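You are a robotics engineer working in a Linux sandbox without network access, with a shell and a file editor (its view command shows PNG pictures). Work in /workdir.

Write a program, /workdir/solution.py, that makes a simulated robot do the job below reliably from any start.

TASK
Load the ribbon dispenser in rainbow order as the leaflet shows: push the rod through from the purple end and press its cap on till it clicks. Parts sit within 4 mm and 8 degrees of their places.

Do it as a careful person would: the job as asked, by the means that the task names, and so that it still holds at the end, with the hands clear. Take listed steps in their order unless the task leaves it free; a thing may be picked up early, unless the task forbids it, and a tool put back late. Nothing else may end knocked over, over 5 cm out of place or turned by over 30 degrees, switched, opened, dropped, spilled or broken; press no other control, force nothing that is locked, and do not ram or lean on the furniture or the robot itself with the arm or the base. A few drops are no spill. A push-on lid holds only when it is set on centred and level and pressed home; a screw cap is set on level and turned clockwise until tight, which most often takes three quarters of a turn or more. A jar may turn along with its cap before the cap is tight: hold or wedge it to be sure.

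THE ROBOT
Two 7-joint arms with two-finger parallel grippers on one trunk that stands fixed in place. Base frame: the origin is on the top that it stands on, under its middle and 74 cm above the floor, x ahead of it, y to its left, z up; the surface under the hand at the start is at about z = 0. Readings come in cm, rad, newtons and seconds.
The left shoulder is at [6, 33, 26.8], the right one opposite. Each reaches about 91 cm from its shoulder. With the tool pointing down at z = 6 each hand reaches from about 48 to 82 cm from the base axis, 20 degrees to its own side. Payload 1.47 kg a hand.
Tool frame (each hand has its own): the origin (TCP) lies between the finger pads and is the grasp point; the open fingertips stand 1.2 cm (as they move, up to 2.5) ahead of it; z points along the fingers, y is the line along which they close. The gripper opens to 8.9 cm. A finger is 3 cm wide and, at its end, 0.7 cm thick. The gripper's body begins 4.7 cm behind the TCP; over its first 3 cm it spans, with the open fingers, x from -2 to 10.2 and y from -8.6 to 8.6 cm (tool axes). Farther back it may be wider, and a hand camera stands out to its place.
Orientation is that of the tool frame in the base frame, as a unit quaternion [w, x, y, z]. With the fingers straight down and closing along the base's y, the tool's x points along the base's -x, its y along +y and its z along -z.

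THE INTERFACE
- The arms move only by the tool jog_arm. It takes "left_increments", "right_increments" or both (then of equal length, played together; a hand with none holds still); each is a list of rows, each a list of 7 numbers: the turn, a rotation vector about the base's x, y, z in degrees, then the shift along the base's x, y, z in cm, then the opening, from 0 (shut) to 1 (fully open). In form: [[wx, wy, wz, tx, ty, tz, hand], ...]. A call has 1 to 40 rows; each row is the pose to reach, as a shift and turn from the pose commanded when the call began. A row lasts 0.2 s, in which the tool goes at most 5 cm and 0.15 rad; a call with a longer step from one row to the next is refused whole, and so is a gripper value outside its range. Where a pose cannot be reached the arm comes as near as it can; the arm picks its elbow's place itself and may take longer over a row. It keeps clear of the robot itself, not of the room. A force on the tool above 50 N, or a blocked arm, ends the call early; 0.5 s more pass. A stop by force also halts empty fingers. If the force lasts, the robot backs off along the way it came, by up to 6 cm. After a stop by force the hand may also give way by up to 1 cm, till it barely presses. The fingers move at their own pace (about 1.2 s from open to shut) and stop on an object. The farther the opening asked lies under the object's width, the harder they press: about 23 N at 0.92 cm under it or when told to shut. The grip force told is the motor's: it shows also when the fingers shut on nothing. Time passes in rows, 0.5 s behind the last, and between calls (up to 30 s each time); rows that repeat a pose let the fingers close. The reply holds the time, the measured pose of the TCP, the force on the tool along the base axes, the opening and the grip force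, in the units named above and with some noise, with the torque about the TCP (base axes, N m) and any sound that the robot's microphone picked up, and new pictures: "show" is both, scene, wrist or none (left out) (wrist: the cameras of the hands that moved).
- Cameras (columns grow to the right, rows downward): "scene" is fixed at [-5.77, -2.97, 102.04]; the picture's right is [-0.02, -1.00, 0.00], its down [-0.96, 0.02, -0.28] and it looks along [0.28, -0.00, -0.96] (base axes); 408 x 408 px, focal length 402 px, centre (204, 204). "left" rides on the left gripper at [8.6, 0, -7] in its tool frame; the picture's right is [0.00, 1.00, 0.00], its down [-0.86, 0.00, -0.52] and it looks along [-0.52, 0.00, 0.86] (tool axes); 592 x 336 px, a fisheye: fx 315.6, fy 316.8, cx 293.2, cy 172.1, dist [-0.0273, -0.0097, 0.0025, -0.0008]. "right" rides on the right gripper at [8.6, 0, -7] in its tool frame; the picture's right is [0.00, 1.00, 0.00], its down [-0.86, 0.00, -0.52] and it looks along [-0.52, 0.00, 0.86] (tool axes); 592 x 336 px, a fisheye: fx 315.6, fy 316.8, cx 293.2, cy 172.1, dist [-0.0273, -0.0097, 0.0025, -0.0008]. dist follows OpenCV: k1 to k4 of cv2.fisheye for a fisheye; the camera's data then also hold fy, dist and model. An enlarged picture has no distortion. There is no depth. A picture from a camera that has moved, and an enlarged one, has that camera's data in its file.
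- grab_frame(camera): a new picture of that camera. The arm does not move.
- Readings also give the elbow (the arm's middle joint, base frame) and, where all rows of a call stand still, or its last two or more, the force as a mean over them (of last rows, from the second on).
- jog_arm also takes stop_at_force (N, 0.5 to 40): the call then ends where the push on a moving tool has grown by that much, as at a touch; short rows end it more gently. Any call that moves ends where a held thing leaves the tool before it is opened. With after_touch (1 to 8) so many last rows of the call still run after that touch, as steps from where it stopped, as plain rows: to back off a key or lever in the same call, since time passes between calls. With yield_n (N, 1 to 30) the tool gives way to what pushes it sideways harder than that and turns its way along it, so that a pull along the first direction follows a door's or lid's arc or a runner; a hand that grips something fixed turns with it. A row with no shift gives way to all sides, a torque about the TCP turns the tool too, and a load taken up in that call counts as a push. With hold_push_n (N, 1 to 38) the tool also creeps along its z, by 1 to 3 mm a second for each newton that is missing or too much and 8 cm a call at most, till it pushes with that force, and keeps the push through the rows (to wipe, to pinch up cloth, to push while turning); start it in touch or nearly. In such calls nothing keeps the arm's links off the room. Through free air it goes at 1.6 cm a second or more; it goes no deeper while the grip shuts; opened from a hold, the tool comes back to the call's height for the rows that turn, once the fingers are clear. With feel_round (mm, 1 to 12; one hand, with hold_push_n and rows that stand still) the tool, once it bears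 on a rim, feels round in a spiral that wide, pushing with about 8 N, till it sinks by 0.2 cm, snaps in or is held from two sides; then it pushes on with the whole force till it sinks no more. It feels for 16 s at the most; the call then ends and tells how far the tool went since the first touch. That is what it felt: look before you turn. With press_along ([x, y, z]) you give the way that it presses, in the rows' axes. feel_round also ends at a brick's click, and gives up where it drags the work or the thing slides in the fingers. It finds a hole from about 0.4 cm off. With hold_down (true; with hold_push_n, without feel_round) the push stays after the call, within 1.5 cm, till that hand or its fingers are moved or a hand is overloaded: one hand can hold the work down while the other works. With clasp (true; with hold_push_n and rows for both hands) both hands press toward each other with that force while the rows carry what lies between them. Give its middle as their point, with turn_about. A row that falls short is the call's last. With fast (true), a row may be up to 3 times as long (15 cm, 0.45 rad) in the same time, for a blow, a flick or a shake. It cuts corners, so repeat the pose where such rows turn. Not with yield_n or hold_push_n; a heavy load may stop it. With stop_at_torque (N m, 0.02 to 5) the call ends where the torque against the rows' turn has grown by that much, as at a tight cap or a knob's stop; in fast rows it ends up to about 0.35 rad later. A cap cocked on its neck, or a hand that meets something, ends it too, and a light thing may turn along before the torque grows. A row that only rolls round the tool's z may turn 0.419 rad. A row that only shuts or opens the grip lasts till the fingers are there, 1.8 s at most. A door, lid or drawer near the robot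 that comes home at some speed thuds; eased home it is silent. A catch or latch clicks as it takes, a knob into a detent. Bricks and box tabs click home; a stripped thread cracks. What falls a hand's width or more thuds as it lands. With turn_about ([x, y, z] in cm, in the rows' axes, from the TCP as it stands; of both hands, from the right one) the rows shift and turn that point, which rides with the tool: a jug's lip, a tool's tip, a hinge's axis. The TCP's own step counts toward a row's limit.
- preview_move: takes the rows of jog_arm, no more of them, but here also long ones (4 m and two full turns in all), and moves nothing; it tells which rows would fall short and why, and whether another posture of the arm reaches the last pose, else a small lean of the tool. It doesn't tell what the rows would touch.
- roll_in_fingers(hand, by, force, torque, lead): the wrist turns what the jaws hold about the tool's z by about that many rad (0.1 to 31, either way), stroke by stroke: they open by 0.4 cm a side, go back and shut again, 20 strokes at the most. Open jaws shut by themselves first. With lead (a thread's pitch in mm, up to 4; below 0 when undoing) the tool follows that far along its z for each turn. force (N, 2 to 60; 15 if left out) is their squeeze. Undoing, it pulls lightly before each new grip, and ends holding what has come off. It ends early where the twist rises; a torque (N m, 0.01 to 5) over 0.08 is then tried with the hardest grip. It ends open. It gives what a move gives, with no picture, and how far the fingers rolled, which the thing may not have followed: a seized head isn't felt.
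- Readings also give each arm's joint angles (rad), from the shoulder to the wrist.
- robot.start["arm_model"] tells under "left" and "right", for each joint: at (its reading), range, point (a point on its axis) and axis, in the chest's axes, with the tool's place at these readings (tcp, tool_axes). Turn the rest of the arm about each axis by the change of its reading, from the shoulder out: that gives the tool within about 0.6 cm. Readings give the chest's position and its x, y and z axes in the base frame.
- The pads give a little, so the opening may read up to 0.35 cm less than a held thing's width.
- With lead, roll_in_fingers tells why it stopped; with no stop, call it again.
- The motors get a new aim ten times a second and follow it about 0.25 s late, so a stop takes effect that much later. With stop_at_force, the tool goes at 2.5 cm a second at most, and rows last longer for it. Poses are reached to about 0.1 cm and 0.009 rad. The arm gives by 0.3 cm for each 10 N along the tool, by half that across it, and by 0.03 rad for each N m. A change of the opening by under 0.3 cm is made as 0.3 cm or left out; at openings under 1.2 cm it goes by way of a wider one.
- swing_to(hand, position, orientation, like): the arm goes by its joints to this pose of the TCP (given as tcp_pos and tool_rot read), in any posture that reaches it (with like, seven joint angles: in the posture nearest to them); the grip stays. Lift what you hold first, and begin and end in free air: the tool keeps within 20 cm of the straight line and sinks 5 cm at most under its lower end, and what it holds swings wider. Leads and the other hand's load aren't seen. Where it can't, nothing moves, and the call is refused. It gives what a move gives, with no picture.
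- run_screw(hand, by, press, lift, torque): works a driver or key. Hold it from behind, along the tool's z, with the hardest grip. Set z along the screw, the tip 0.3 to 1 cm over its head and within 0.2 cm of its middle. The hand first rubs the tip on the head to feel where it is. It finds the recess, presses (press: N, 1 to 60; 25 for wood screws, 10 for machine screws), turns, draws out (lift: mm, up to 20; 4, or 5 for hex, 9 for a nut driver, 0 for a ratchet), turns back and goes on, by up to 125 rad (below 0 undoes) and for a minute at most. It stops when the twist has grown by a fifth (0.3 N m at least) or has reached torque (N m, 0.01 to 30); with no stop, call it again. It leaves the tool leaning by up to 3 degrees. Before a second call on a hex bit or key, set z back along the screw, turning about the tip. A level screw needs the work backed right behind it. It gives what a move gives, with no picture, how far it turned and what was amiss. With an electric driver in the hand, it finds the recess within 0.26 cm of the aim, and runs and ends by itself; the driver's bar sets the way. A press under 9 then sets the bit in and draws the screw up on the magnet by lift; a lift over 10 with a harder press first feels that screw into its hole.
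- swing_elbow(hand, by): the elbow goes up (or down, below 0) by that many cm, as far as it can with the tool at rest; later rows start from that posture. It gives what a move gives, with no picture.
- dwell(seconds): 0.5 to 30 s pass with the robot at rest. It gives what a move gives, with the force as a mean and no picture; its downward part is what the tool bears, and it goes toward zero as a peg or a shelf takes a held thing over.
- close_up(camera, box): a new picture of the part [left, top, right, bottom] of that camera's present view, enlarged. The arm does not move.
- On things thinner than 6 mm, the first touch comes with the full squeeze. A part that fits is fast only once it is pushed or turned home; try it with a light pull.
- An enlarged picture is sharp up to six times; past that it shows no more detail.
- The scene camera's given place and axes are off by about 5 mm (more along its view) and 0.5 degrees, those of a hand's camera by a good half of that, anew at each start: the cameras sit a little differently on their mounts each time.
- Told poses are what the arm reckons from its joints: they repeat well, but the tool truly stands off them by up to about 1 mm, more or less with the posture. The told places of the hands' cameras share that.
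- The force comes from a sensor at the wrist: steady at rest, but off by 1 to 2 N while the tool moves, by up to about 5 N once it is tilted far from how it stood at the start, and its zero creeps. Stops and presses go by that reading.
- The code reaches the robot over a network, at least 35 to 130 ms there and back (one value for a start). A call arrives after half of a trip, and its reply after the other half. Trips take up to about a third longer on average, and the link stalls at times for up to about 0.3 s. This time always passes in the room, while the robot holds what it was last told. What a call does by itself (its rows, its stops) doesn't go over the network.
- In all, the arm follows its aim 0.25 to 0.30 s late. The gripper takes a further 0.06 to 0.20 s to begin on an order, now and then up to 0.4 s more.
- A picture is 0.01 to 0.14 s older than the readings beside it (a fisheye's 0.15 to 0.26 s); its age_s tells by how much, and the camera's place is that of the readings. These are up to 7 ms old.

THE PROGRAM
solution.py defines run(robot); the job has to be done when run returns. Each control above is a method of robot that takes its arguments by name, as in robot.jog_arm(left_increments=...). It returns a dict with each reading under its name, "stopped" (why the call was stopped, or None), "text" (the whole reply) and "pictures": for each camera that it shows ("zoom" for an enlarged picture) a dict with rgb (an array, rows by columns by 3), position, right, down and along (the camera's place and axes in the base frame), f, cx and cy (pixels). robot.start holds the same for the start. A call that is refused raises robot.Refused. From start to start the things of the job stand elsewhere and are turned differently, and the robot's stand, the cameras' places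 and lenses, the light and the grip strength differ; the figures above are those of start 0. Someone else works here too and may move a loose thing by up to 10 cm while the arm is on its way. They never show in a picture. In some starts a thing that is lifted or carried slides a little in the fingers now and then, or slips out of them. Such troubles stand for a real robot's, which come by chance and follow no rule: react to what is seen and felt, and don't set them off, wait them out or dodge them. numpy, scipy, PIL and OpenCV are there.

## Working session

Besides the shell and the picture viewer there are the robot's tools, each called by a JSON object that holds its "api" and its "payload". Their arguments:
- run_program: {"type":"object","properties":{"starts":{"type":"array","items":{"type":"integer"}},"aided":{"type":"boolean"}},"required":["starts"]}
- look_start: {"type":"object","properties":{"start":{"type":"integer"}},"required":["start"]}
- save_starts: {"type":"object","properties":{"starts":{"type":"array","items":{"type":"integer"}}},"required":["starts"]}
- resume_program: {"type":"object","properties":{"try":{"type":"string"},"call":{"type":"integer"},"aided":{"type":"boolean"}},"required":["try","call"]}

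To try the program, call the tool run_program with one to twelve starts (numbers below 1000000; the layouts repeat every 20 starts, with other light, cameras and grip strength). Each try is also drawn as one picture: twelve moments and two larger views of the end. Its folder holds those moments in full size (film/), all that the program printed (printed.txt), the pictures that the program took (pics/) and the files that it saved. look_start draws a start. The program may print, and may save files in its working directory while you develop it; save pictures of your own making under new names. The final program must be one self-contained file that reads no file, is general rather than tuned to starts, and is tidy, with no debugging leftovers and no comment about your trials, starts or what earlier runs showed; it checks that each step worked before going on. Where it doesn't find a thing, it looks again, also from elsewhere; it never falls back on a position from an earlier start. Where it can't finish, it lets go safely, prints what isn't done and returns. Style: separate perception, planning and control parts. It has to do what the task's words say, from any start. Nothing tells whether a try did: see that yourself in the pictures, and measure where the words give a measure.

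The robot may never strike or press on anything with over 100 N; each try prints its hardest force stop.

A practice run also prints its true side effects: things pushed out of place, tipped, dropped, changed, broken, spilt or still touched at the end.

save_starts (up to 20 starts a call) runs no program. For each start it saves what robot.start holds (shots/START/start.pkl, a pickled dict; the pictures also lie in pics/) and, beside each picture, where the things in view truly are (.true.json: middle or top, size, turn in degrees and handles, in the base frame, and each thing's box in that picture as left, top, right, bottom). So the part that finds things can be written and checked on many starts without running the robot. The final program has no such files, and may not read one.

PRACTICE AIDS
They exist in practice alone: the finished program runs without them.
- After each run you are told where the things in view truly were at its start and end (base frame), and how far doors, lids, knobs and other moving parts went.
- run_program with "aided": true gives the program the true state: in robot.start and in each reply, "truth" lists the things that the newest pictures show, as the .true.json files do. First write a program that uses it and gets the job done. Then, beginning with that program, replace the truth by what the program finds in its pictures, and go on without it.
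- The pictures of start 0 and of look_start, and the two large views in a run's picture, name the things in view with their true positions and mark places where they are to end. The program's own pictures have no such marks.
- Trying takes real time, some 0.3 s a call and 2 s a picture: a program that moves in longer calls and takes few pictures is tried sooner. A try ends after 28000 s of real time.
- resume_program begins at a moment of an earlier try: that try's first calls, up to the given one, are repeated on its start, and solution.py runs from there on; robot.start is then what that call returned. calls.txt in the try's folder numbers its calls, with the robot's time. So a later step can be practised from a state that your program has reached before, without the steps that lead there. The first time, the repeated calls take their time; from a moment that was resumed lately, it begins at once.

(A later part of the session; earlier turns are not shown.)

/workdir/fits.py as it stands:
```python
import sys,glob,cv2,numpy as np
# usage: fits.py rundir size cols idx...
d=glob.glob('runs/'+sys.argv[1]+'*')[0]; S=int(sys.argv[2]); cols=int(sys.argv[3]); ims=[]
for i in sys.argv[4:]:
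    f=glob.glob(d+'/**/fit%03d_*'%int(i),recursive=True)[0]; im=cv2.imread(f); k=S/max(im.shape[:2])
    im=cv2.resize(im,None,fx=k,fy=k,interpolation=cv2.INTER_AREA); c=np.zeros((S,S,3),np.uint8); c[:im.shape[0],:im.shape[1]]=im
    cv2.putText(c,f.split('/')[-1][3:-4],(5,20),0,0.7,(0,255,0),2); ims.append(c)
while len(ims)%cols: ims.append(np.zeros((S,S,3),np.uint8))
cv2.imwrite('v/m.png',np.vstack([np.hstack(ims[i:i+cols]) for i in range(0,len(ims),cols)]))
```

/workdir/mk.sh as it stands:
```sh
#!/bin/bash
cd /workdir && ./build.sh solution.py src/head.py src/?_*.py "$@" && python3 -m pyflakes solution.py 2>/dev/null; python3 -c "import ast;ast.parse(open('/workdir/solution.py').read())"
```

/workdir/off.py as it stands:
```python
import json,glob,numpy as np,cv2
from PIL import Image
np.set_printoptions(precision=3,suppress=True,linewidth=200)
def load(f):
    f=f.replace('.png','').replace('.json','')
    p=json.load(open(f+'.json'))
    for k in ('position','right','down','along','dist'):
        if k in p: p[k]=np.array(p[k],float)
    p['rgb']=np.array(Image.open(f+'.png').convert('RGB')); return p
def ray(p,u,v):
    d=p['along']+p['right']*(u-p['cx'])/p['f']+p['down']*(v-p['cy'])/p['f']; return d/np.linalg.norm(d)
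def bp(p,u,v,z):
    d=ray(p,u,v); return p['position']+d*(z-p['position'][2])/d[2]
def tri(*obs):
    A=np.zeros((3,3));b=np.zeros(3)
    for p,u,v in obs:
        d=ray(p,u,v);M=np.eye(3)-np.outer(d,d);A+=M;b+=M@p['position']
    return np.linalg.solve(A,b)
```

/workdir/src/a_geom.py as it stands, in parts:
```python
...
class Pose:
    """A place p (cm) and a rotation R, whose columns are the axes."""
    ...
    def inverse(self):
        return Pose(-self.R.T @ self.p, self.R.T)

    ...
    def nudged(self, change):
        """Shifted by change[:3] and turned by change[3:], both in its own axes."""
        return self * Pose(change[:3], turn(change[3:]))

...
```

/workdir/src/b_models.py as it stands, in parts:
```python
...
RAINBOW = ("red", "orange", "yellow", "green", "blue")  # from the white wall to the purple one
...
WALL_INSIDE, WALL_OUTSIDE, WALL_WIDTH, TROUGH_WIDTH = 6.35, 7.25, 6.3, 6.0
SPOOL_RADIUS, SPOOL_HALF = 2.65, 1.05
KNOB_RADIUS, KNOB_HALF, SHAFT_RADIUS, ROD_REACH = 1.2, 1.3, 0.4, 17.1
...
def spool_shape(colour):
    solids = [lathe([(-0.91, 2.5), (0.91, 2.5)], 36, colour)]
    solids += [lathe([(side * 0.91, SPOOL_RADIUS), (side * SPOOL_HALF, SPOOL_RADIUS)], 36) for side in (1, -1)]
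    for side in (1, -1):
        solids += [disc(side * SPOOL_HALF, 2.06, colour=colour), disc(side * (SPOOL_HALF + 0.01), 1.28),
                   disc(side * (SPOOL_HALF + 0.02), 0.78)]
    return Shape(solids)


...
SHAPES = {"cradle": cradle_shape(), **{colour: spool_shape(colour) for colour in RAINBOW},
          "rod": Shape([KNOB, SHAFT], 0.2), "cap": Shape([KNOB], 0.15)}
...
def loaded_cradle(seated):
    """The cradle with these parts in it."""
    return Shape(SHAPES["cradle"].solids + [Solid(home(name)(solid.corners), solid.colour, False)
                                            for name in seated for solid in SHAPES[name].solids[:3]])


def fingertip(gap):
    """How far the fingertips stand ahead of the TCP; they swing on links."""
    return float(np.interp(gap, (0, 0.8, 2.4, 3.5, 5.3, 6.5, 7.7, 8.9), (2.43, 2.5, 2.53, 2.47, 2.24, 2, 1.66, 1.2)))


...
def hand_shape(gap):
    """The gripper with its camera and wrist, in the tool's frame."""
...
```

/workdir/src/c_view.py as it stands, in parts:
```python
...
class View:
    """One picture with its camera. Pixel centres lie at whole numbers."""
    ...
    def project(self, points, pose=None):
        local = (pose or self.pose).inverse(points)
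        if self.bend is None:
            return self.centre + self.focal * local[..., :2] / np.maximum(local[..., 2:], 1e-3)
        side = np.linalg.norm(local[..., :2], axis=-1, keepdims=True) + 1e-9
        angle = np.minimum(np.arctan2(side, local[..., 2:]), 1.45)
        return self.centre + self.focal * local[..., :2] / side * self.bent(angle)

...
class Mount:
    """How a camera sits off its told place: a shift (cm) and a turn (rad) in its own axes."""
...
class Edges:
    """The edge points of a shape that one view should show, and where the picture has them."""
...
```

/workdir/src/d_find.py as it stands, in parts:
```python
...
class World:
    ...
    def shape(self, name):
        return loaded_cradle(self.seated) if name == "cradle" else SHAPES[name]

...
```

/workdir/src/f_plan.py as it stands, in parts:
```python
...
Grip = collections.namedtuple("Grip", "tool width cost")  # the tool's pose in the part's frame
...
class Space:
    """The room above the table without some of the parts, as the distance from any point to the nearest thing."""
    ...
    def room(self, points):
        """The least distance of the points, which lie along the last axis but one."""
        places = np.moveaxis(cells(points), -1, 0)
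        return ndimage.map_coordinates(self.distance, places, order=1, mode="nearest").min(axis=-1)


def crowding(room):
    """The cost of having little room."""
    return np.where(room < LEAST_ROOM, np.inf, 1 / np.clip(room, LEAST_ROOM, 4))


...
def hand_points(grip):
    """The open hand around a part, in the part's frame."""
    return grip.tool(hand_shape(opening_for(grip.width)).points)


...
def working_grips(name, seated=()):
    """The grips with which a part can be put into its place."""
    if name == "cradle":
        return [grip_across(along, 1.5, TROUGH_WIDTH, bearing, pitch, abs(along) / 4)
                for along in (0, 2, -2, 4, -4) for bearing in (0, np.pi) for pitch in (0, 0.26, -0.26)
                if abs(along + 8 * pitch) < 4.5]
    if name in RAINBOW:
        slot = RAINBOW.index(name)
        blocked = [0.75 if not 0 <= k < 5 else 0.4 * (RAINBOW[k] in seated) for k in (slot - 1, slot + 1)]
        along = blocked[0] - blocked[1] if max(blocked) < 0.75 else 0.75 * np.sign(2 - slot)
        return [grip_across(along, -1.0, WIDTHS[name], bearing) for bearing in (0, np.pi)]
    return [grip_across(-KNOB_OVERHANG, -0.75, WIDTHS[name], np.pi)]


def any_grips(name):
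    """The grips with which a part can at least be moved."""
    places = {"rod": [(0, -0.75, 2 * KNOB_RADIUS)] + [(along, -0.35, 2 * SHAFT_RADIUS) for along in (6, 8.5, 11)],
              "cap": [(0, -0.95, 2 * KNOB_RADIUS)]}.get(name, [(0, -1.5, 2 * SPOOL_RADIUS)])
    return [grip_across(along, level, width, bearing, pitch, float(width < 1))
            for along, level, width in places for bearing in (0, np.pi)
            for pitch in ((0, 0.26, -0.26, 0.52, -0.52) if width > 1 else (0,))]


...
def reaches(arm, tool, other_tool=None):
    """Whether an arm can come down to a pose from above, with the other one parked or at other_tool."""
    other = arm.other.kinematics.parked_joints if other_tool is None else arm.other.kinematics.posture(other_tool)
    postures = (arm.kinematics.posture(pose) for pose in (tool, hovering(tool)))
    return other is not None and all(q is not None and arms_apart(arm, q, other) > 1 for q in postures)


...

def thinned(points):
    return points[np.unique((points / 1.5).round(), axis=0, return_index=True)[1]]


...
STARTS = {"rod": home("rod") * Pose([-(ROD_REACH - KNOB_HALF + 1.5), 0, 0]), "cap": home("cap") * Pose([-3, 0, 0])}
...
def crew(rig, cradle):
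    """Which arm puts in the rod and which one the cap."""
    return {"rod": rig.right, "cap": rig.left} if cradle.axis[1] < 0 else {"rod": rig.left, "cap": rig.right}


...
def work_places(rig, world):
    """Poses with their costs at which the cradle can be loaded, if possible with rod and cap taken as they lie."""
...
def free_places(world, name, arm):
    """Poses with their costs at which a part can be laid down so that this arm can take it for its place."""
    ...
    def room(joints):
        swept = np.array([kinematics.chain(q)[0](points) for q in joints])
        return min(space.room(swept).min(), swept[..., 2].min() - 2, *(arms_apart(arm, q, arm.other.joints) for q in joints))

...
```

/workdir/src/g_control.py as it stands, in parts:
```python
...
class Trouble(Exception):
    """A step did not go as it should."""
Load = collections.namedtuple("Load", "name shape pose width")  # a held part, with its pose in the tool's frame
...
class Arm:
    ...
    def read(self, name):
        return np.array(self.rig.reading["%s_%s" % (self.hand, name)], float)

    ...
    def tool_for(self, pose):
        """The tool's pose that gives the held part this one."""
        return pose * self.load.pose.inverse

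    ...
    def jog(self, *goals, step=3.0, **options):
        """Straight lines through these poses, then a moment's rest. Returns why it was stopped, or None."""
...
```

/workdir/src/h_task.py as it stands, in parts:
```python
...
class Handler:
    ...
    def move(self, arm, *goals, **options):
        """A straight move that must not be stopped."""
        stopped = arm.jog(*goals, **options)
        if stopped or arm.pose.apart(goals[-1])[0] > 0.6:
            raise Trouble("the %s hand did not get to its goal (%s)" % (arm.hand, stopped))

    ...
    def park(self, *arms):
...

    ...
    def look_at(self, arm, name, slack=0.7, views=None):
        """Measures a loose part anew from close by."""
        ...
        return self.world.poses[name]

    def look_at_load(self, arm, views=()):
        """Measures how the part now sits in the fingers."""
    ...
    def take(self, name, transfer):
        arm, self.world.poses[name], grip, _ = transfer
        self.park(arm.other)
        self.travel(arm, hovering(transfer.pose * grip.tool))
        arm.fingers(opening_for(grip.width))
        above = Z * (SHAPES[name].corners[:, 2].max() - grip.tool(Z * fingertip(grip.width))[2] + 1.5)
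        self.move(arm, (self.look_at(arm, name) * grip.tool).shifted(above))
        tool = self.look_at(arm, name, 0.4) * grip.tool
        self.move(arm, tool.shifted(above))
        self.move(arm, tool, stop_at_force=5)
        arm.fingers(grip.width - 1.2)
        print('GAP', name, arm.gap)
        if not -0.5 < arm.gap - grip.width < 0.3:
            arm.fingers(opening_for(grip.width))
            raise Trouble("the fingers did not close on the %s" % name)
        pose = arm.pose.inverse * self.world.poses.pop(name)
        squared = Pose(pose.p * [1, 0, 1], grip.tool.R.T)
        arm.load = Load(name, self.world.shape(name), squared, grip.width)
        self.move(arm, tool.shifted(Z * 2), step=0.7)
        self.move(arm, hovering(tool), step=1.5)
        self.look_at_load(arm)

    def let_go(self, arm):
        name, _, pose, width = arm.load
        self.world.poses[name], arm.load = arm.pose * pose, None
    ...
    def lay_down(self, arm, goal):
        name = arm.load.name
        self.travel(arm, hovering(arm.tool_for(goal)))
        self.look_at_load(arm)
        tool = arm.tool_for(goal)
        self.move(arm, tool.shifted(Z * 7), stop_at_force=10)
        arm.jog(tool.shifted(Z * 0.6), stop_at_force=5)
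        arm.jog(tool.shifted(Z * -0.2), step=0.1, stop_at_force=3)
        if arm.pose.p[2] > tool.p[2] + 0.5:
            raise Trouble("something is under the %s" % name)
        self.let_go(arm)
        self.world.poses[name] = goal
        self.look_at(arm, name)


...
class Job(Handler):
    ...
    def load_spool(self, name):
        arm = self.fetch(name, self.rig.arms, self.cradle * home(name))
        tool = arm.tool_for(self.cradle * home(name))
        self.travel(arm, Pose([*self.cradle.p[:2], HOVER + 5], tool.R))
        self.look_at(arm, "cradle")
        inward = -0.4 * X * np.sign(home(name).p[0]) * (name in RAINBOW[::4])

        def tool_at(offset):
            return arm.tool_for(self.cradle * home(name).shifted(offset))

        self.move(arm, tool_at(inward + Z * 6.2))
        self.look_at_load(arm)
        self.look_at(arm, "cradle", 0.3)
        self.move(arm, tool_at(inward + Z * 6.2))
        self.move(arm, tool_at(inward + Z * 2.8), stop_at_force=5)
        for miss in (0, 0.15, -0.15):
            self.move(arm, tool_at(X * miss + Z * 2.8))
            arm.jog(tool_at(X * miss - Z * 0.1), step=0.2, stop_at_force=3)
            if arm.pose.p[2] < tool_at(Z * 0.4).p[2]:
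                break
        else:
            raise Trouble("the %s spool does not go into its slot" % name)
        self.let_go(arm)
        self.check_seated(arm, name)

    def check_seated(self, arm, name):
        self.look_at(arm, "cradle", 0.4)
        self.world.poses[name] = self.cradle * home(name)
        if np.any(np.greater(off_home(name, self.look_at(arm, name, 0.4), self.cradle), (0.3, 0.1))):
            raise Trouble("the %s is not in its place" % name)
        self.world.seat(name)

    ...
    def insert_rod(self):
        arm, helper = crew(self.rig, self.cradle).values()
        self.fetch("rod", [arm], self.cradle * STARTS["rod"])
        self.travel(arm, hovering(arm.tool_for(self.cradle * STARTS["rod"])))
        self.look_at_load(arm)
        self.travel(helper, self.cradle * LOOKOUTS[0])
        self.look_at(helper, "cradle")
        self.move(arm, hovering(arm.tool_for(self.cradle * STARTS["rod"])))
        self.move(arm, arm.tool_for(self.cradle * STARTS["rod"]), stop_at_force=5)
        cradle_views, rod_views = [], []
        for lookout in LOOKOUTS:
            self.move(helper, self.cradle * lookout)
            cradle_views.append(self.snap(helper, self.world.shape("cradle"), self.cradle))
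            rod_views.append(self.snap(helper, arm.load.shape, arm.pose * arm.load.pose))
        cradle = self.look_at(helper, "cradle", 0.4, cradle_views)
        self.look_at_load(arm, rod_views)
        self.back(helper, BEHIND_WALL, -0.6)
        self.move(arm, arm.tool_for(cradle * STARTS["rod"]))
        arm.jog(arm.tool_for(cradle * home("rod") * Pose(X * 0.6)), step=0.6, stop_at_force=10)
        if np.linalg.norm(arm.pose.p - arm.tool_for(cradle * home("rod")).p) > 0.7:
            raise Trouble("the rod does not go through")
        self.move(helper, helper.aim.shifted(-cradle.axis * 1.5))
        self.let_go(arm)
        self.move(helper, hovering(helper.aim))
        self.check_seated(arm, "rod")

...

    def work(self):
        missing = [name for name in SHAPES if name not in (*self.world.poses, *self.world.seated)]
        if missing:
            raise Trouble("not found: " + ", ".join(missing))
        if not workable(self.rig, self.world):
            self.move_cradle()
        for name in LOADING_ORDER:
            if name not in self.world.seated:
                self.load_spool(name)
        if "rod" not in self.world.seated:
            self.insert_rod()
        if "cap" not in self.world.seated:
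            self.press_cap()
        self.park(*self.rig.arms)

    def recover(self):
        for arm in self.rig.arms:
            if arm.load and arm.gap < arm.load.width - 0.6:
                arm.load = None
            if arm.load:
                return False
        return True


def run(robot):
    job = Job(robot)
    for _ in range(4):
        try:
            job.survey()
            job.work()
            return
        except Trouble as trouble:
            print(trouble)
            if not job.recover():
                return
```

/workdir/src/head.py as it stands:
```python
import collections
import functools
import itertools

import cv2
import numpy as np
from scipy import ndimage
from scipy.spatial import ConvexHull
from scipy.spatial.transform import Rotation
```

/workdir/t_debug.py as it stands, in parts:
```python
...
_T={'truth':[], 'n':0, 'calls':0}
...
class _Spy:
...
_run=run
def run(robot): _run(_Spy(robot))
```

View /workdir/v/m.png

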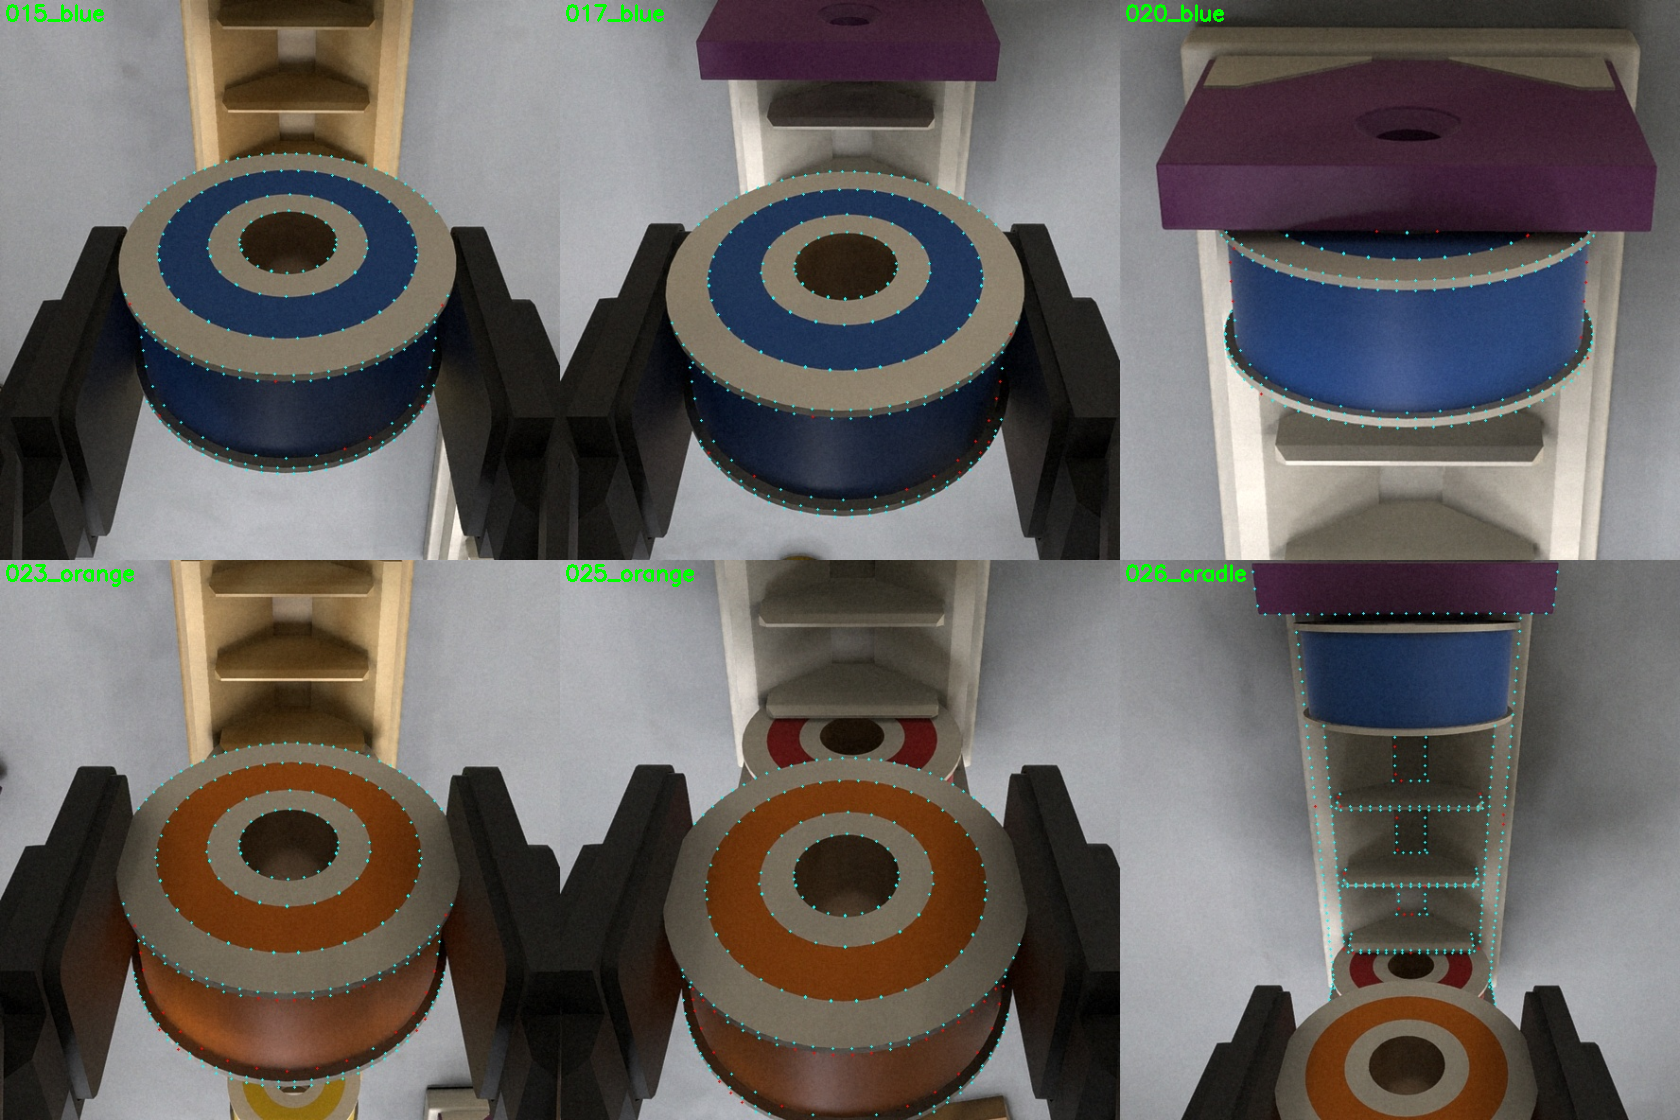

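```bash
cd /workdir && cat >> dev.py <<'EOF'
def fitcase(f):
    """views and data of one saved fit"""
    import os
    D=pickle.load(open(f,'rb')); d=os.path.dirname(f)
    calls=[int(l.split()[0]) for l in open(d+'/calls.txt') if 'close_up' in l]; pics=sorted(glob.glob(d+'/pics/*_zoom.png'),key=lambda s:int(os.path.basename(s).split('_')[0]))
    V=[]
    for v in D['views']:
        m=Mount(.2,.004); m.error=v['error']; m.balance=v['balance']
        V.append(View(load(pics[calls.index(v['call'])]),m,[(hand_shape(g),Pose(p,R)) for g,p,R in v['hands']]))
    n=D['name']; D['V']=V; D['shape']=loaded_cradle(D['seated']) if n=='cradle' else SHAPES[n]
    sh=lambda m: loaded_cradle(D['seated']) if m=='cradle' else SHAPES[m]
    D['others']=[(sh(m),Pose(*p)) for m,p in D['loose'].items() if m!=n]+[(sh(m),Pose(p,R)) for m,p,R in D['loads'] if m!=n]
    key={'cradle':'dispenser cradle','rod':'wooden rod','cap':'purple end cap'}.get(n,n+' ribbon spool')
    D['true']=next((np.array(t['centre']) for t in D['truth'] if t['name']==key),None)
    D['pose']=Pose(*D['pose']); D['fit']=Pose(*D['fit'])
    return D
EOF
cat > d2.py <<'EOF'
exec(open('dev.py').read())
from scipy.optimize import least_squares
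C=[fitcase(f) for f in sorted(glob.glob('runs/010_start3/fit*.pkl'))]; C=[c for c in C if c['name'] in RAINBOW]
# features: classify each sample point by (|x|, r)
data=[]
for c in C:
    e=Edges(c['V'][0],c['shape'],c['fit'],c['others'],5,False)
    r=np.hypot(*e.points[:,1:].T); x=np.abs(e.points[:,0])
    kind=np.select([r<1,r<1.5,r<2.2,r<2.55,x>1.0],[0,1,2,3,4],5)
    data.append((c,e,kind,r))
def res(p):
    R=p[:5]; half,inner=p[5:7]; out=[]
    for i,(c,e,kind,r) in enumerate(data):
        pose=c['fit'].nudged(np.r_[p[7+5*i:10+5*i],0,p[10+5*i:12+5*i]])
        pts=e.points.copy(); pts[:,1:]*=(R[np.minimum(kind,4)]/np.array([.78,1.28,2.06,2.5,2.65])[np.minimum(kind,4)])[:,None]
        pts[:,0]=np.where(np.isin(kind,(3,5)),pts[:,0]*inner/.91,np.sign(pts[:,0])*half)
        out+= [np.sum((e.view.project(pose(pts))-e.found)*e.across,1)*e.weight*.5, (pose.p-c['true'])/0.02]
    return np.concatenate(out)
p=least_squares(res,np.r_[.78,1.28,2.06,2.5,2.65,1.05,.91,np.zeros(5*len(data))],loss='soft_l1').x
print(p[:7])
for i,(c,*_) in enumerate(data): print(c['name'],(c['fit'](p[7+5*i:10+5*i])-c['true'])@c['fit'].R)
EOF
python3 d2.py
```

```text
[0.805 1.31  2.107 2.551 2.702 1.057 0.929]
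red [-0.026 -0.005  0.004]
red [ 0.002 -0.003  0.028]
red [-0.006 -0.027 -0.031]
red [ 0.001 -0.018 -0.057]
red [ 0.04  -0.001 -0.013]
blue [ 0.057  0.005 -0.008]
blue [0.048 0.015 0.008]
blue [-0.033 -0.022  0.03 ]
blue [ 0.032 -0.017 -0.002]
blue [ 0.005 -0.018 -0.012]
orange [ 0.034  0.038 -0.016]
orange [ 0.051  0.008 -0.028]
orange [-0.001 -0.028  0.027]
orange [-0.    -0.017 -0.027]
```

```bash
cd /workdir && python3 - <<'PY'
s=open('src/b_models.py').read()
s=s.replace("SPOOL_RADIUS, SPOOL_HALF = 2.65, 1.05","SPOOL_RADIUS, SPOOL_HALF = 2.7, 1.05").replace("(-0.91, 2.5), (0.91, 2.5)","(-0.93, 2.55), (0.93, 2.55)").replace("side * 0.91","side * 0.93").replace("2.06, colour","2.11, colour").replace("1.28)","1.31)").replace("0.78)]","0.8)]")
open('src/b_models.py','w').write(s)

s=open('src/f_plan.py').read()
s=s.replace('''        blocked = [0.75 if not 0 <= k < 5 else 0.4 * (RAINBOW[k] in seated) for k in (slot - 1, slot + 1)]
        along = blocked[0] - blocked[1] if max(blocked) < 0.75 else 0.75 * np.sign(2 - slot)
''','''        along = (0.8 * np.sign(2 - slot) if slot in (0, 4) else
                 0.4 * ((RAINBOW[slot - 1] in seated) - (RAINBOW[slot + 1] in seated)))
''')
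s=s.replace('''def any_grips(''','''def still_fit(load, seated):
    """Whether a held part sits near enough to its working grip to be put into its place."""
    finger = Z * (fingertip(load.width) - np.array([[0], [2.5]]))
    off = load.pose.inverse(finger) - working_grips(load.name, seated)[0].tool(finger)
    return np.abs(off[:, 0]).max() < 0.25 and -0.85 < off[0, 2] < 0.4


def any_grips(''')
s=s.replace('''def thinned(''','''def plan_goal(arm, goals, space):
    """The best of the goals, which come with their costs, for the part that an arm holds; or None."""
    hand = hand_points(Grip(arm.load.pose.inverse, arm.load.width, 0))
    options = sorted(((cost + crowding(space.room(goal(hand))), goal) for cost, goal in goals), key=lambda pair: pair[0])
    return next((goal for cost, goal in options if np.isfinite(cost) and reaches(arm, arm.tool_for(goal))), None)


def thinned(''')
open('src/f_plan.py','w').write(s)

s=open('src/h_task.py').read()
s=s.replace("        print('GAP', name, arm.gap)\n","")
s=s.replace('''        squared = Pose(pose.p * [1, 0, 1], grip.tool.R.T)
        arm.load = Load(name, self.world.shape(name), squared, grip.width)
''','''        arm.load = Load(name, self.world.shape(name), Pose(pose.p * [1, 0, 1], grip.tool.R.T), grip.width)
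''')
s=s.replace("if arm.pose.p[2] > tool.p[2] + 0.5:","if arm.pose.p[2] > tool.p[2] + 0.8:")
s=s.replace('''        self.look_at_load(arm)
        self.look_at(arm, "cradle", 0.3)
        self.move(arm, tool_at(inward + Z * 6.2))
''','''        self.check_grip(arm)
        self.look_at(arm, "cradle", 0.3)
        lowest = max(-0.1, 2.9 - tool_at(0)(Z * fingertip(arm.load.width))[2])
        self.move(arm, tool_at(inward + Z * 6.2))
''').replace('''            arm.jog(tool_at(X * miss - Z * 0.1), step=0.2, stop_at_force=3)
            if arm.pose.p[2] < tool_at(Z * 0.4).p[2]:''','''            arm.jog(tool_at(X * miss + Z * lowest), step=0.2, stop_at_force=4)
            if arm.pose.p[2] < tool_at(Z * 0.9).p[2]:''')
s=s.replace('''    def check_seated(''','''    def check_grip(self, arm, views=()):
        self.look_at_load(arm, views)
        if not still_fit(arm.load, self.world.seated):
            raise Trouble("the %s has slid in the fingers" % arm.load.name)

    def put_aside(self, arm):
        """Lays the held part down where it can be taken anew."""
        name = arm.load.name
        taker = crew(self.rig, self.cradle).get(name, arm) if "cradle" in self.world.poses else arm
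        goals = work_places(self.rig, self.world) if name == "cradle" else free_places(self.world, name, taker)
        goal = plan_goal(arm, goals, Space(self.world))
        if goal is None:
            raise Trouble("there is no free place for the %s" % name)
        self.lay_down(arm, goal)

    def check_seated(''')
s=s.replace("        self.look_at_load(arm, rod_views)","        self.check_grip(arm, rod_views)").replace('''stop_at_force=5)
        self.look_at_load(arm)
        self.move(arm, arm.tool_for(self.cradle * STARTS["cap"]))''','''stop_at_force=5)
        self.check_grip(arm)
        self.move(arm, arm.tool_for(self.cradle * STARTS["cap"]))''')
s=s.replace('''    def work(self):
''','''    def work(self):
        for arm in self.rig.arms:
            if arm.load:
                self.put_aside(arm)
                self.park(arm)
''')
s=s.replace('''            if arm.load:
                return False
        return True''','''        return True''').replace("range(4):\n        try","range(6):\n        try")
open('src/h_task.py','w').write(s)
PY
./mk.sh t_debug.py
cat > pr.sh <<'EOF'
#!/bin/bash
# usage: pr.sh run_start [grep -v pattern]
grep -v "^   [a-z]* \[" /workdir/runs/$1*/printed.txt | sed -e 's/stopped in row \([0-9]*\) ([a-z]* hand): the force on the tool changed.*/STOP\1/' -e 's/heading/h/; s/slope/s/; s/jog_arm //' | cut -c1-180
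EOF
chmod +x pr.sh
python3 - <<'PY'
s=open('/workdir/t_debug.py').read()
s=s.replace("def run(robot): _run(_Spy(robot))","""def run(robot):
    import builtins
    log=open('log.txt','w'); real=builtins.print
    def both(*a,**k):
        real(*a,file=log,flush=True)
        if not str(a[0]).startswith((' ','#')): real('#%d'%_T['calls'],*a)
    globals()['print']=both
    _run(_Spy(robot))""")
open('/workdir/t_debug.py','w').write(s)
PY
sed -i 's/printed.txt/log.txt/' pr.sh; ./mk.sh t_debug.py
```

```text
(no output)
```

{"api": "run_program", "payload": {"starts": [3], "aided": true}}

```text
start 3: the program ran to its end; ended at 504 s after 285 calls; force stops 0; side effects: type a tipped; type o tipped; type a was pushed out of place; type o was pushed out of place; picture: runs/011_start3/film.png
truly, at the start (base frame, cm): dispenser cradle middle [36.7, -25.4, 2.9], turned -141.0 degrees; red ribbon spool middle [33.6, 1.8, 4.2], turned -17.0 degrees; orange ribbon spool middle [38.1, 16.7, 4.2], turned -17.0 degrees; yellow ribbon spool middle [32.1, -3.2, 4.2], turned -17.0 degrees; green ribbon spool middle [36.6, 11.7, 4.2], turned -17.0 degrees; blue ribbon spool middle [35.1, 6.8, 4.2], turned -17.0 degrees; wooden rod middle [14.6, -0.6, 2.0], turned 93.0 degrees; purple end cap middle [24.4, 13.3, 1.2], turned 102.0 degrees; spool rest middle [35.1, 6.8, 1.8], turned -107.0 degrees; leaflet middle [60.4, 2.1, 13.3], turned -95.0 degrees; letter a block middle [43.5, -43.8, 1.4], turned -87.0 degrees; thumb nut middle [29.0, -43.5, 0.6], turned 0.0 degrees; letter o block middle [43.9, -49.0, 1.4], turned -94.0 degrees; rod rest middle [14.6, -1.0, 1.1], turned -87.0 degrees; letter k block middle [43.5, -54.2, 1.4], turned -90.0 degrees
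truly, at the end (base frame, cm): dispenser cradle middle [38.1, -20.0, 2.9], turned 75.0 degrees; red ribbon spool middle [36.7, -25.1, 4.2], turned -15.0 degrees; orange ribbon spool middle [37.4, -22.5, 4.2], turned -15.0 degrees; yellow ribbon spool middle [48.1, -45.9, 2.7], turned 50.0 degrees; green ribbon spool middle [38.7, -17.5, 4.2], turned 165.0 degrees; blue ribbon spool middle [39.4, -15.0, 4.2], turned -28.0 degrees; wooden rod middle [14.6, -0.6, 2.0], turned 93.0 degrees; purple end cap middle [24.4, 13.3, 1.2], turned 102.0 degrees; letter a block middle [43.6, -46.2, 0.9], turned 94.0 degrees; letter o block middle [43.7, -50.9, 0.9], turned 80.0 degrees; letter k block middle [43.5, -54.2, 1.4], turned -90.0 degrees; thumb nut middle [29.0, -43.5, 0.6], turned 0.0 degrees; leaflet middle [60.9, -62.0, 13.3], turned -90.0 degrees; stamp mount middle [33.5, -62.0, 2.0], turned -90.0 degrees; spool rest middle [35.1, 6.7, 1.8], turned -107.0 degrees; leaflet middle [60.4, 2.1, 13.3], turned -95.0 degrees
#187 the yellow spool does not go into its slot
#189 the right hand was stopped on its way (stopped (right hand): the held thing left the tool; the commanded pose is now the measured one)
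#213 not found: yellow
#237 not found: yellow
#261 not found: yellow
#285 not found: yellow
```

```bash
cd /workdir && ./pr.sh 011_start3 | sed -n 14,110p
```

```text
#50 cpu49 let_go right
  fit004 #53 cradle [37.93 -19.96 -0.04] h 74.9 s 0.1 moved [ 0.03  0.08 -0.04] sup [0.52] err [-0.01  0.17 -0.04] -0.1
#53 cpu50 load_spool red
#53 cpu50 take red left c0.0 -> [36.58 -24.98 4.15] h 74.9 s 0.1
  fit005 #59 red [33.63 1.78 4.20] h 73.4 s -0.1 moved [0.11 0.03 0.16] sup [0.76] err [-0.01 -0.04 -0.  ] 0.4
  fit006 #61 red [33.61 1.77 4.21] h 73.4 s -0.1 moved [-0.02  0.01  0.02] sup [0.75] err [-0.03 -0.02  0.01] 0.4
   #63 t127 left p[33.8   2.55  5.41] f[-0.2 -0.3  0.3] gap 6.99  
  fit007 #67 red [33.64 1.84 12.75] h 73.4 s -0.0 moved [-0.02 -0.05 -0.06] sup [0.78] err [ 0.05 -0.03 -0.05] 2.4
  fit008 #70 cradle [38.08 -20.01 -0.01] h 75.0 s -0.0 moved [-0.02 -0.16  0.03] sup [0.55] err [-0.02  0.01 -0.01] -0.0
  fit009 #72 red [36.86 -24.59 10.38] h 75.1 s 0.1 moved [ 0.06 -0.01  0.01] sup [0.78] err [ 0.03 -0.06 -0.02] 79.1
  fit010 #73 cradle [38.09 -19.99 -0.04] h 74.9 s 0.1 moved [ 0.03  0.   -0.04] sup [0.78] err [ 0.    0.02 -0.04] -0.1
   #75 t142 left p[ 36.96 -23.92   8.2 ] f[-0.3  0.   0.2] gap 5.31  
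   #77 t147 left p[ 36.89 -24.29   5.43] f[-0.8  1.   2.5] gap 5.31  
#77 cpu54 let_go left
  fit011 #80 cradle [38.09 -19.99 -0.03] h 74.9 s 0.1 moved [ 0.   -0.    0.01] sup [0.79] err [ 0.    0.01 -0.03] -0.1
  fit012 #81 red [36.71 -25.06 4.16] h 75.0 s -0.0 moved [-0.05  0.01  0.01] sup [0.83] err [ 0.04  0.   -0.04] -79.0
#81 cpu55 load_spool blue
#81 cpu55 take blue left c0.0 -> [39.44 -14.97 4.18] h 74.9 s 0.1
  fit013 #85 blue [35.10 6.74 4.21] h 73.4 s -0.1 moved [0.02 0.03 0.11] sup [0.74] err [-0.05 -0.02  0.01] 2.4
  fit014 #87 blue [35.10 6.75 4.22] h 73.4 s -0.1 moved [0.   0.01 0.01] sup [0.73] err [-0.05 -0.01  0.02] 2.4
   #89 t164 left p[34.91  5.92  5.45] f[-0.3 -0.1  0.4] gap 7.04  
  fit015 #93 blue [35.18 6.73 12.78] h 73.5 s -0.0 moved [ 0.01 -0.02 -0.  ] sup [0.88] err [ 0.02  0.02 -0.02] -8.5
  fit016 #96 cradle [38.09 -20.00 -0.01] h 74.9 s 0.0 moved [-0.02 -0.01  0.01] sup [0.53] err [-0.01  0.01 -0.01] -0.1
  fit017 #98 blue [39.35 -15.32 10.40] h 74.7 s 0.1 moved [ 0.    0.02 -0.03] sup [0.84] err [-0.   -0.06 -0.  ] -58.3
  fit018 #99 cradle [38.08 -19.99 -0.03] h 74.9 s -0.1 moved [ 0.01  0.02 -0.02] sup [0.66] err [ 0.    0.03 -0.03] -0.1
   #101 t181 left p[ 39.12 -16.21   8.24] f[ 0.  -0.4  0.2] gap 5.31  
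   #103 t186 left p[ 39.19 -15.86   5.47] f[-1.   0.7  2.7] gap 5.31  
#103 cpu59 let_go left
  fit019 #106 cradle [38.10 -20.02 -0.02] h 75.0 s -0.1 moved [-0.02 -0.03  0.01] sup [0.72] err [-0.01 -0.   -0.02] -0.0
  fit020 #107 blue [39.44 -15.01 4.20] h 75.3 s -0.3 moved [-0.02  0.    0.03] sup [0.77] err [ 0.   -0.04  0.  ] 21.3
#107 cpu59 load_spool orange
#107 cpu60 take orange left c0.0 -> [37.43 -22.52 4.19] h 75.0 s -0.1
  fit021 #111 orange [38.14 16.70 4.21] h 73.4 s -0.1 moved [ 0.09 -0.02  0.22] sup [0.69] err [ 0.01 -0.04  0.01] -1.6
  fit022 #113 orange [38.14 16.71 4.21] h 73.4 s -0.1 moved [ 0.01  0.   -0.  ] sup [0.68] err [ 0.02 -0.03  0.01] -1.6
   #115 t202 left p[38.26 17.08  5.48] f[-0.3 -0.1  0.3] gap 7.04  
  fit023 #119 orange [38.15 16.69 12.70] h 73.4 s -0.1 moved [ 0.02 -0.05 -0.01] sup [0.8] err [ 0.   -0.05  0.  ] 1.4
  fit024 #122 cradle [38.07 -20.03 -0.03] h 74.9 s -0.1 moved [-0.02  0.02 -0.01] sup [0.55] err [-0.03  0.02 -0.03] -0.1
  fit025 #124 orange [37.39 -22.47 10.35] h 75.1 s -0.2 moved [0.02 0.   0.01] sup [0.81] err [0.02 0.02 0.05] 8.1
  fit026 #125 cradle [38.08 -20.00 -0.01] h 75.0 s -0.1 moved [0.03 0.   0.02] sup [0.81] err [ 0.    0.02 -0.01] -0.0
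   #127 t217 left p[ 37.47 -22.1    8.29] f[-0.3 -0.1  0.2] gap 5.31  
   #129 t222 left p[ 37.49 -22.12   5.49] f[-0.5  0.3  2.3] gap 5.31  
#129 cpu63 let_go left
  fit027 #132 cradle [38.07 -20.01 -0.05] h 74.9 s -0.1 moved [-0.01  0.   -0.04] sup [0.83] err [-0.01  0.02 -0.05] -0.1
  fit028 #133 orange [37.40 -22.52 4.19] h 75.1 s -0.1 moved [-0.01 -0.    0.03] sup [0.8] err [-0.02 -0.   -0.01] 6.1
#133 cpu63 load_spool green
#133 cpu63 take green left c0.0 -> [38.75 -17.49 4.15] h 74.9 s -0.1
  fit029 #137 green [36.68 11.70 4.20] h 73.4 s -0.1 moved [ 0.06 -0.05  0.17] sup [0.74] err [-0.01  0.02  0.  ] 1.4
  fit030 #139 green [36.58 11.65 4.21] h 73.4 s -0.1 moved [-0.07  0.08  0.01] sup [0.73] err [-0.08  0.1   0.01] 1.4
   #141 t238 left p[36.44 11.21  5.43] f[-0.3 -0.2  0.3] gap 7.04  
  fit031 #145 green [36.66 11.72 12.73] h 73.4 s -0.1 moved [ 0.12 -0.03 -0.03] sup [0.89] err [ 0.04 -0.05  0.03] -0.6
  fit032 #148 cradle [38.09 -20.02 -0.04] h 75.0 s -0.2 moved [-0.01 -0.02  0.01] sup [0.5] err [-0.02  0.01 -0.04] -0.0
  fit033 #150 green [38.78 -17.51 10.75] h 75.0 s -1.5 moved [0.01 0.03 0.44] sup [0.86] err [-0.01  0.01 -0.06] -89.0
  fit034 #151 cradle [38.08 -20.04 -0.01] h 74.9 s -0.2 moved [-0.01  0.01  0.02] sup [0.64] err [-0.03  0.01 -0.01] -0.1
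   #153 t254 left p[ 38.62 -18.11   7.8 ] f[-0.4 -0.3  0.3] gap 5.31  
   #155 t258 left p[ 38.62 -18.12   5.17] f[-0.6 -0.1  0.1] gap 5.31  
#155 cpu66 let_go left
  fit035 #158 cradle [38.08 -20.08 -0.04] h 75.0 s -0.2 moved [-0.04 -0.01 -0.03] sup [0.61] err [-0.07  0.01 -0.04] -0.0
  fit036 #159 green [38.72 -17.57 4.21] h 75.0 s -0.1 moved [-0.03  0.02  0.06] sup [0.75] err [ 0.03 -0.01  0.01] 3.0
#159 cpu67 load_spool yellow
#159 cpu67 take yellow right c0.0 -> [38.08 -20.06 4.16] h 75.0 s -0.2
  fit037 #165 yellow [32.09 -3.17 4.22] h 73.4 s 0.2 moved [0.09 0.07 0.18] sup [0.65] err [-0.    0.11  0.02] -0.6
  fit038 #167 yellow [32.07 -3.18 4.22] h 73.4 s 0.3 moved [-0.02  0.02  0.  ] sup [0.65] err [-0.02  0.12  0.02] -0.6
   #169 t278 right p[32.11 -3.18  5.45] f[-0.2  0.5  0.4] gap 7.08  
  fit039 #173 yellow [31.94 -3.17 12.70] h 73.4 s 0.3 moved [-0.03  0.13 -0.02] sup [0.79] err [0.01 0.06 0.  ] -4.6
  fit040 #176 cradle [37.92 -20.03 0.02] h 74.9 s -0.3 moved [-0.    0.16  0.06] sup [0.37] err [-0.06  0.17  0.02] -0.1
  fit041 #178 yellow [37.94 -20.02 10.96] h 75.2 s -0.3 moved [ 0.   -0.01  0.48] sup [0.77] err [-0.06  0.15 -0.14] 87.2
  fit042 #179 cradle [37.92 -19.99 0.03] h 74.9 s -0.3 moved [0.04 0.01 0.01] sup [0.36] err [-0.02  0.18  0.03] -0.1
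   #181 t292 right p[ 38.05 -19.91   7.84] f[-0.3  0.4  0.2] gap 5.31  
   #183 t295 right p[ 38.06 -19.92   6.84] f[0.1 0.3 0.7] gap 5.31 STOP7
   #185 t298 right p[ 38.13 -19.77   6.86] f[-0.2  0.3  0.8] gap 5.31 STOP7
   #187 t302 right p[ 38.03 -20.11   6.82] f[0.2 0.8 0.3] gap 5.31 STOP7
the yellow spool does not go into its slot
#187 cpu71 recover 
#187 cpu71 survey 
   #189 t307 swing_to right p[ 44.01 -37.91  31.98] f[-0.1  0.6  0.3] gap 4.16 stopped (right hand): the held thing left the tool; the commanded pose is now th {'heard': 'thud'}
   TEXT ['heard: thud'] ['stopped', 'text', 'time', 'chest position', 'chest axes', 'heard', 'stopped (right hand)', 'truth', 'pictures']
the right hand was stopped on its way (stopped (right hand): the held thing left the tool; the commanded pose is now the measured one)
#189 cpu71 recover 
#189 cpu71 survey 
  seated ('red', 'orange', 'green', 'blue') cal [np.True_, np.True_]
not found: yellow
#213 cpu96 recover 
#213 cpu96 survey 
  seated ('red', 'orange', 'green', 'blue') cal [np.True_, np.True_]
not found: yellow
#237 cpu125 recover 
#237 cpu125 survey 
  seated ('red', 'orange', 'green', 'blue') cal [np.True_, np.True_]
not found: yellow
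#261 cpu151 recover 
#261 cpu151 survey 
  seated ('red', 'orange', 'green', 'blue') cal [np.True_, np.True_]
not found: yellow
#285 cpu180 recover 
```

View /workdir/runs/011_start3/film.png

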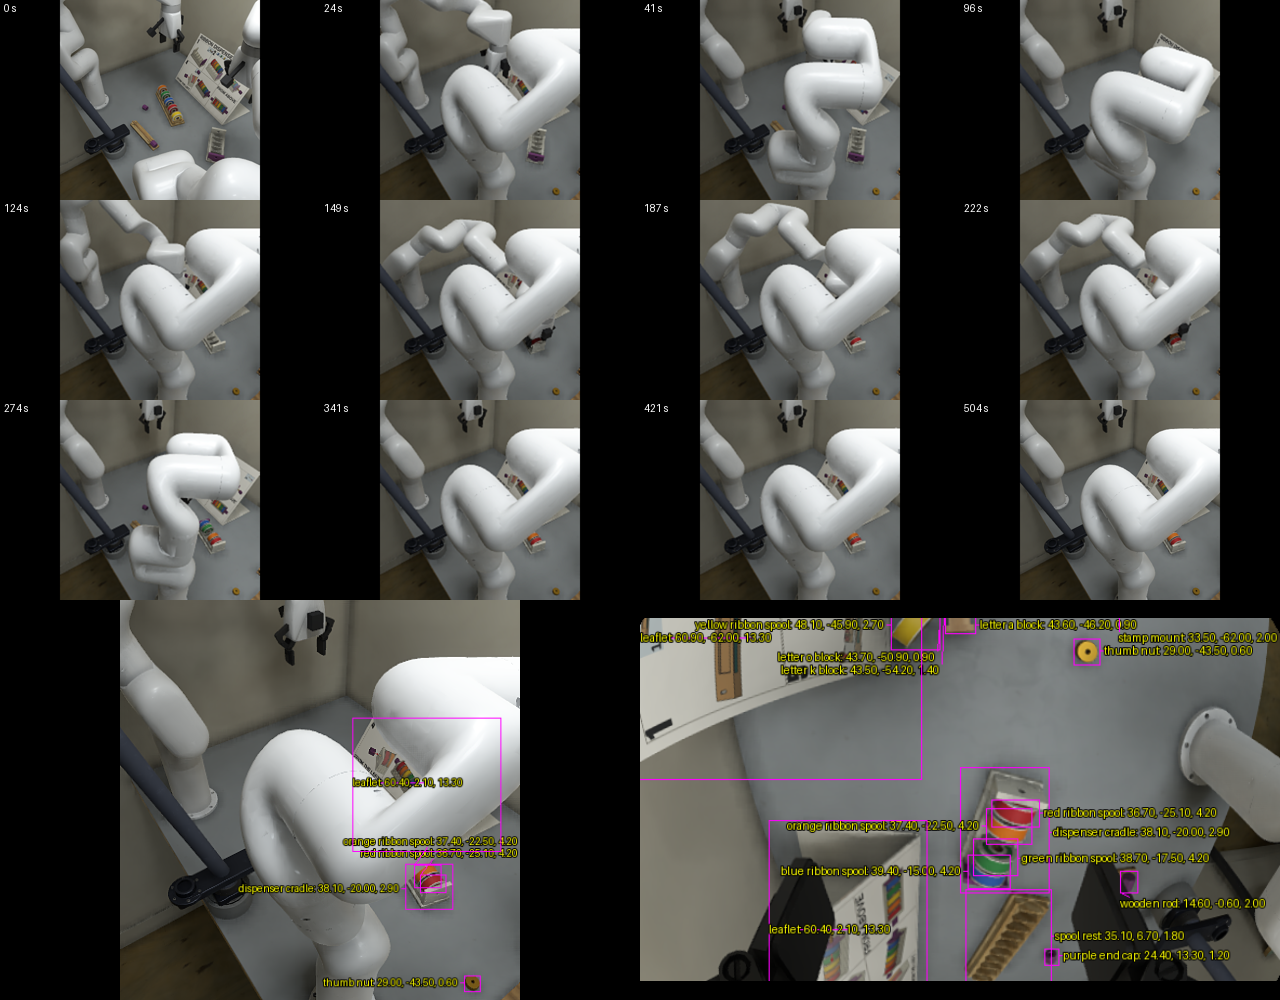

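```bash
cd /workdir && python3 fits.py 011_start3 800 2 40 42
```

```text
(no output)
```

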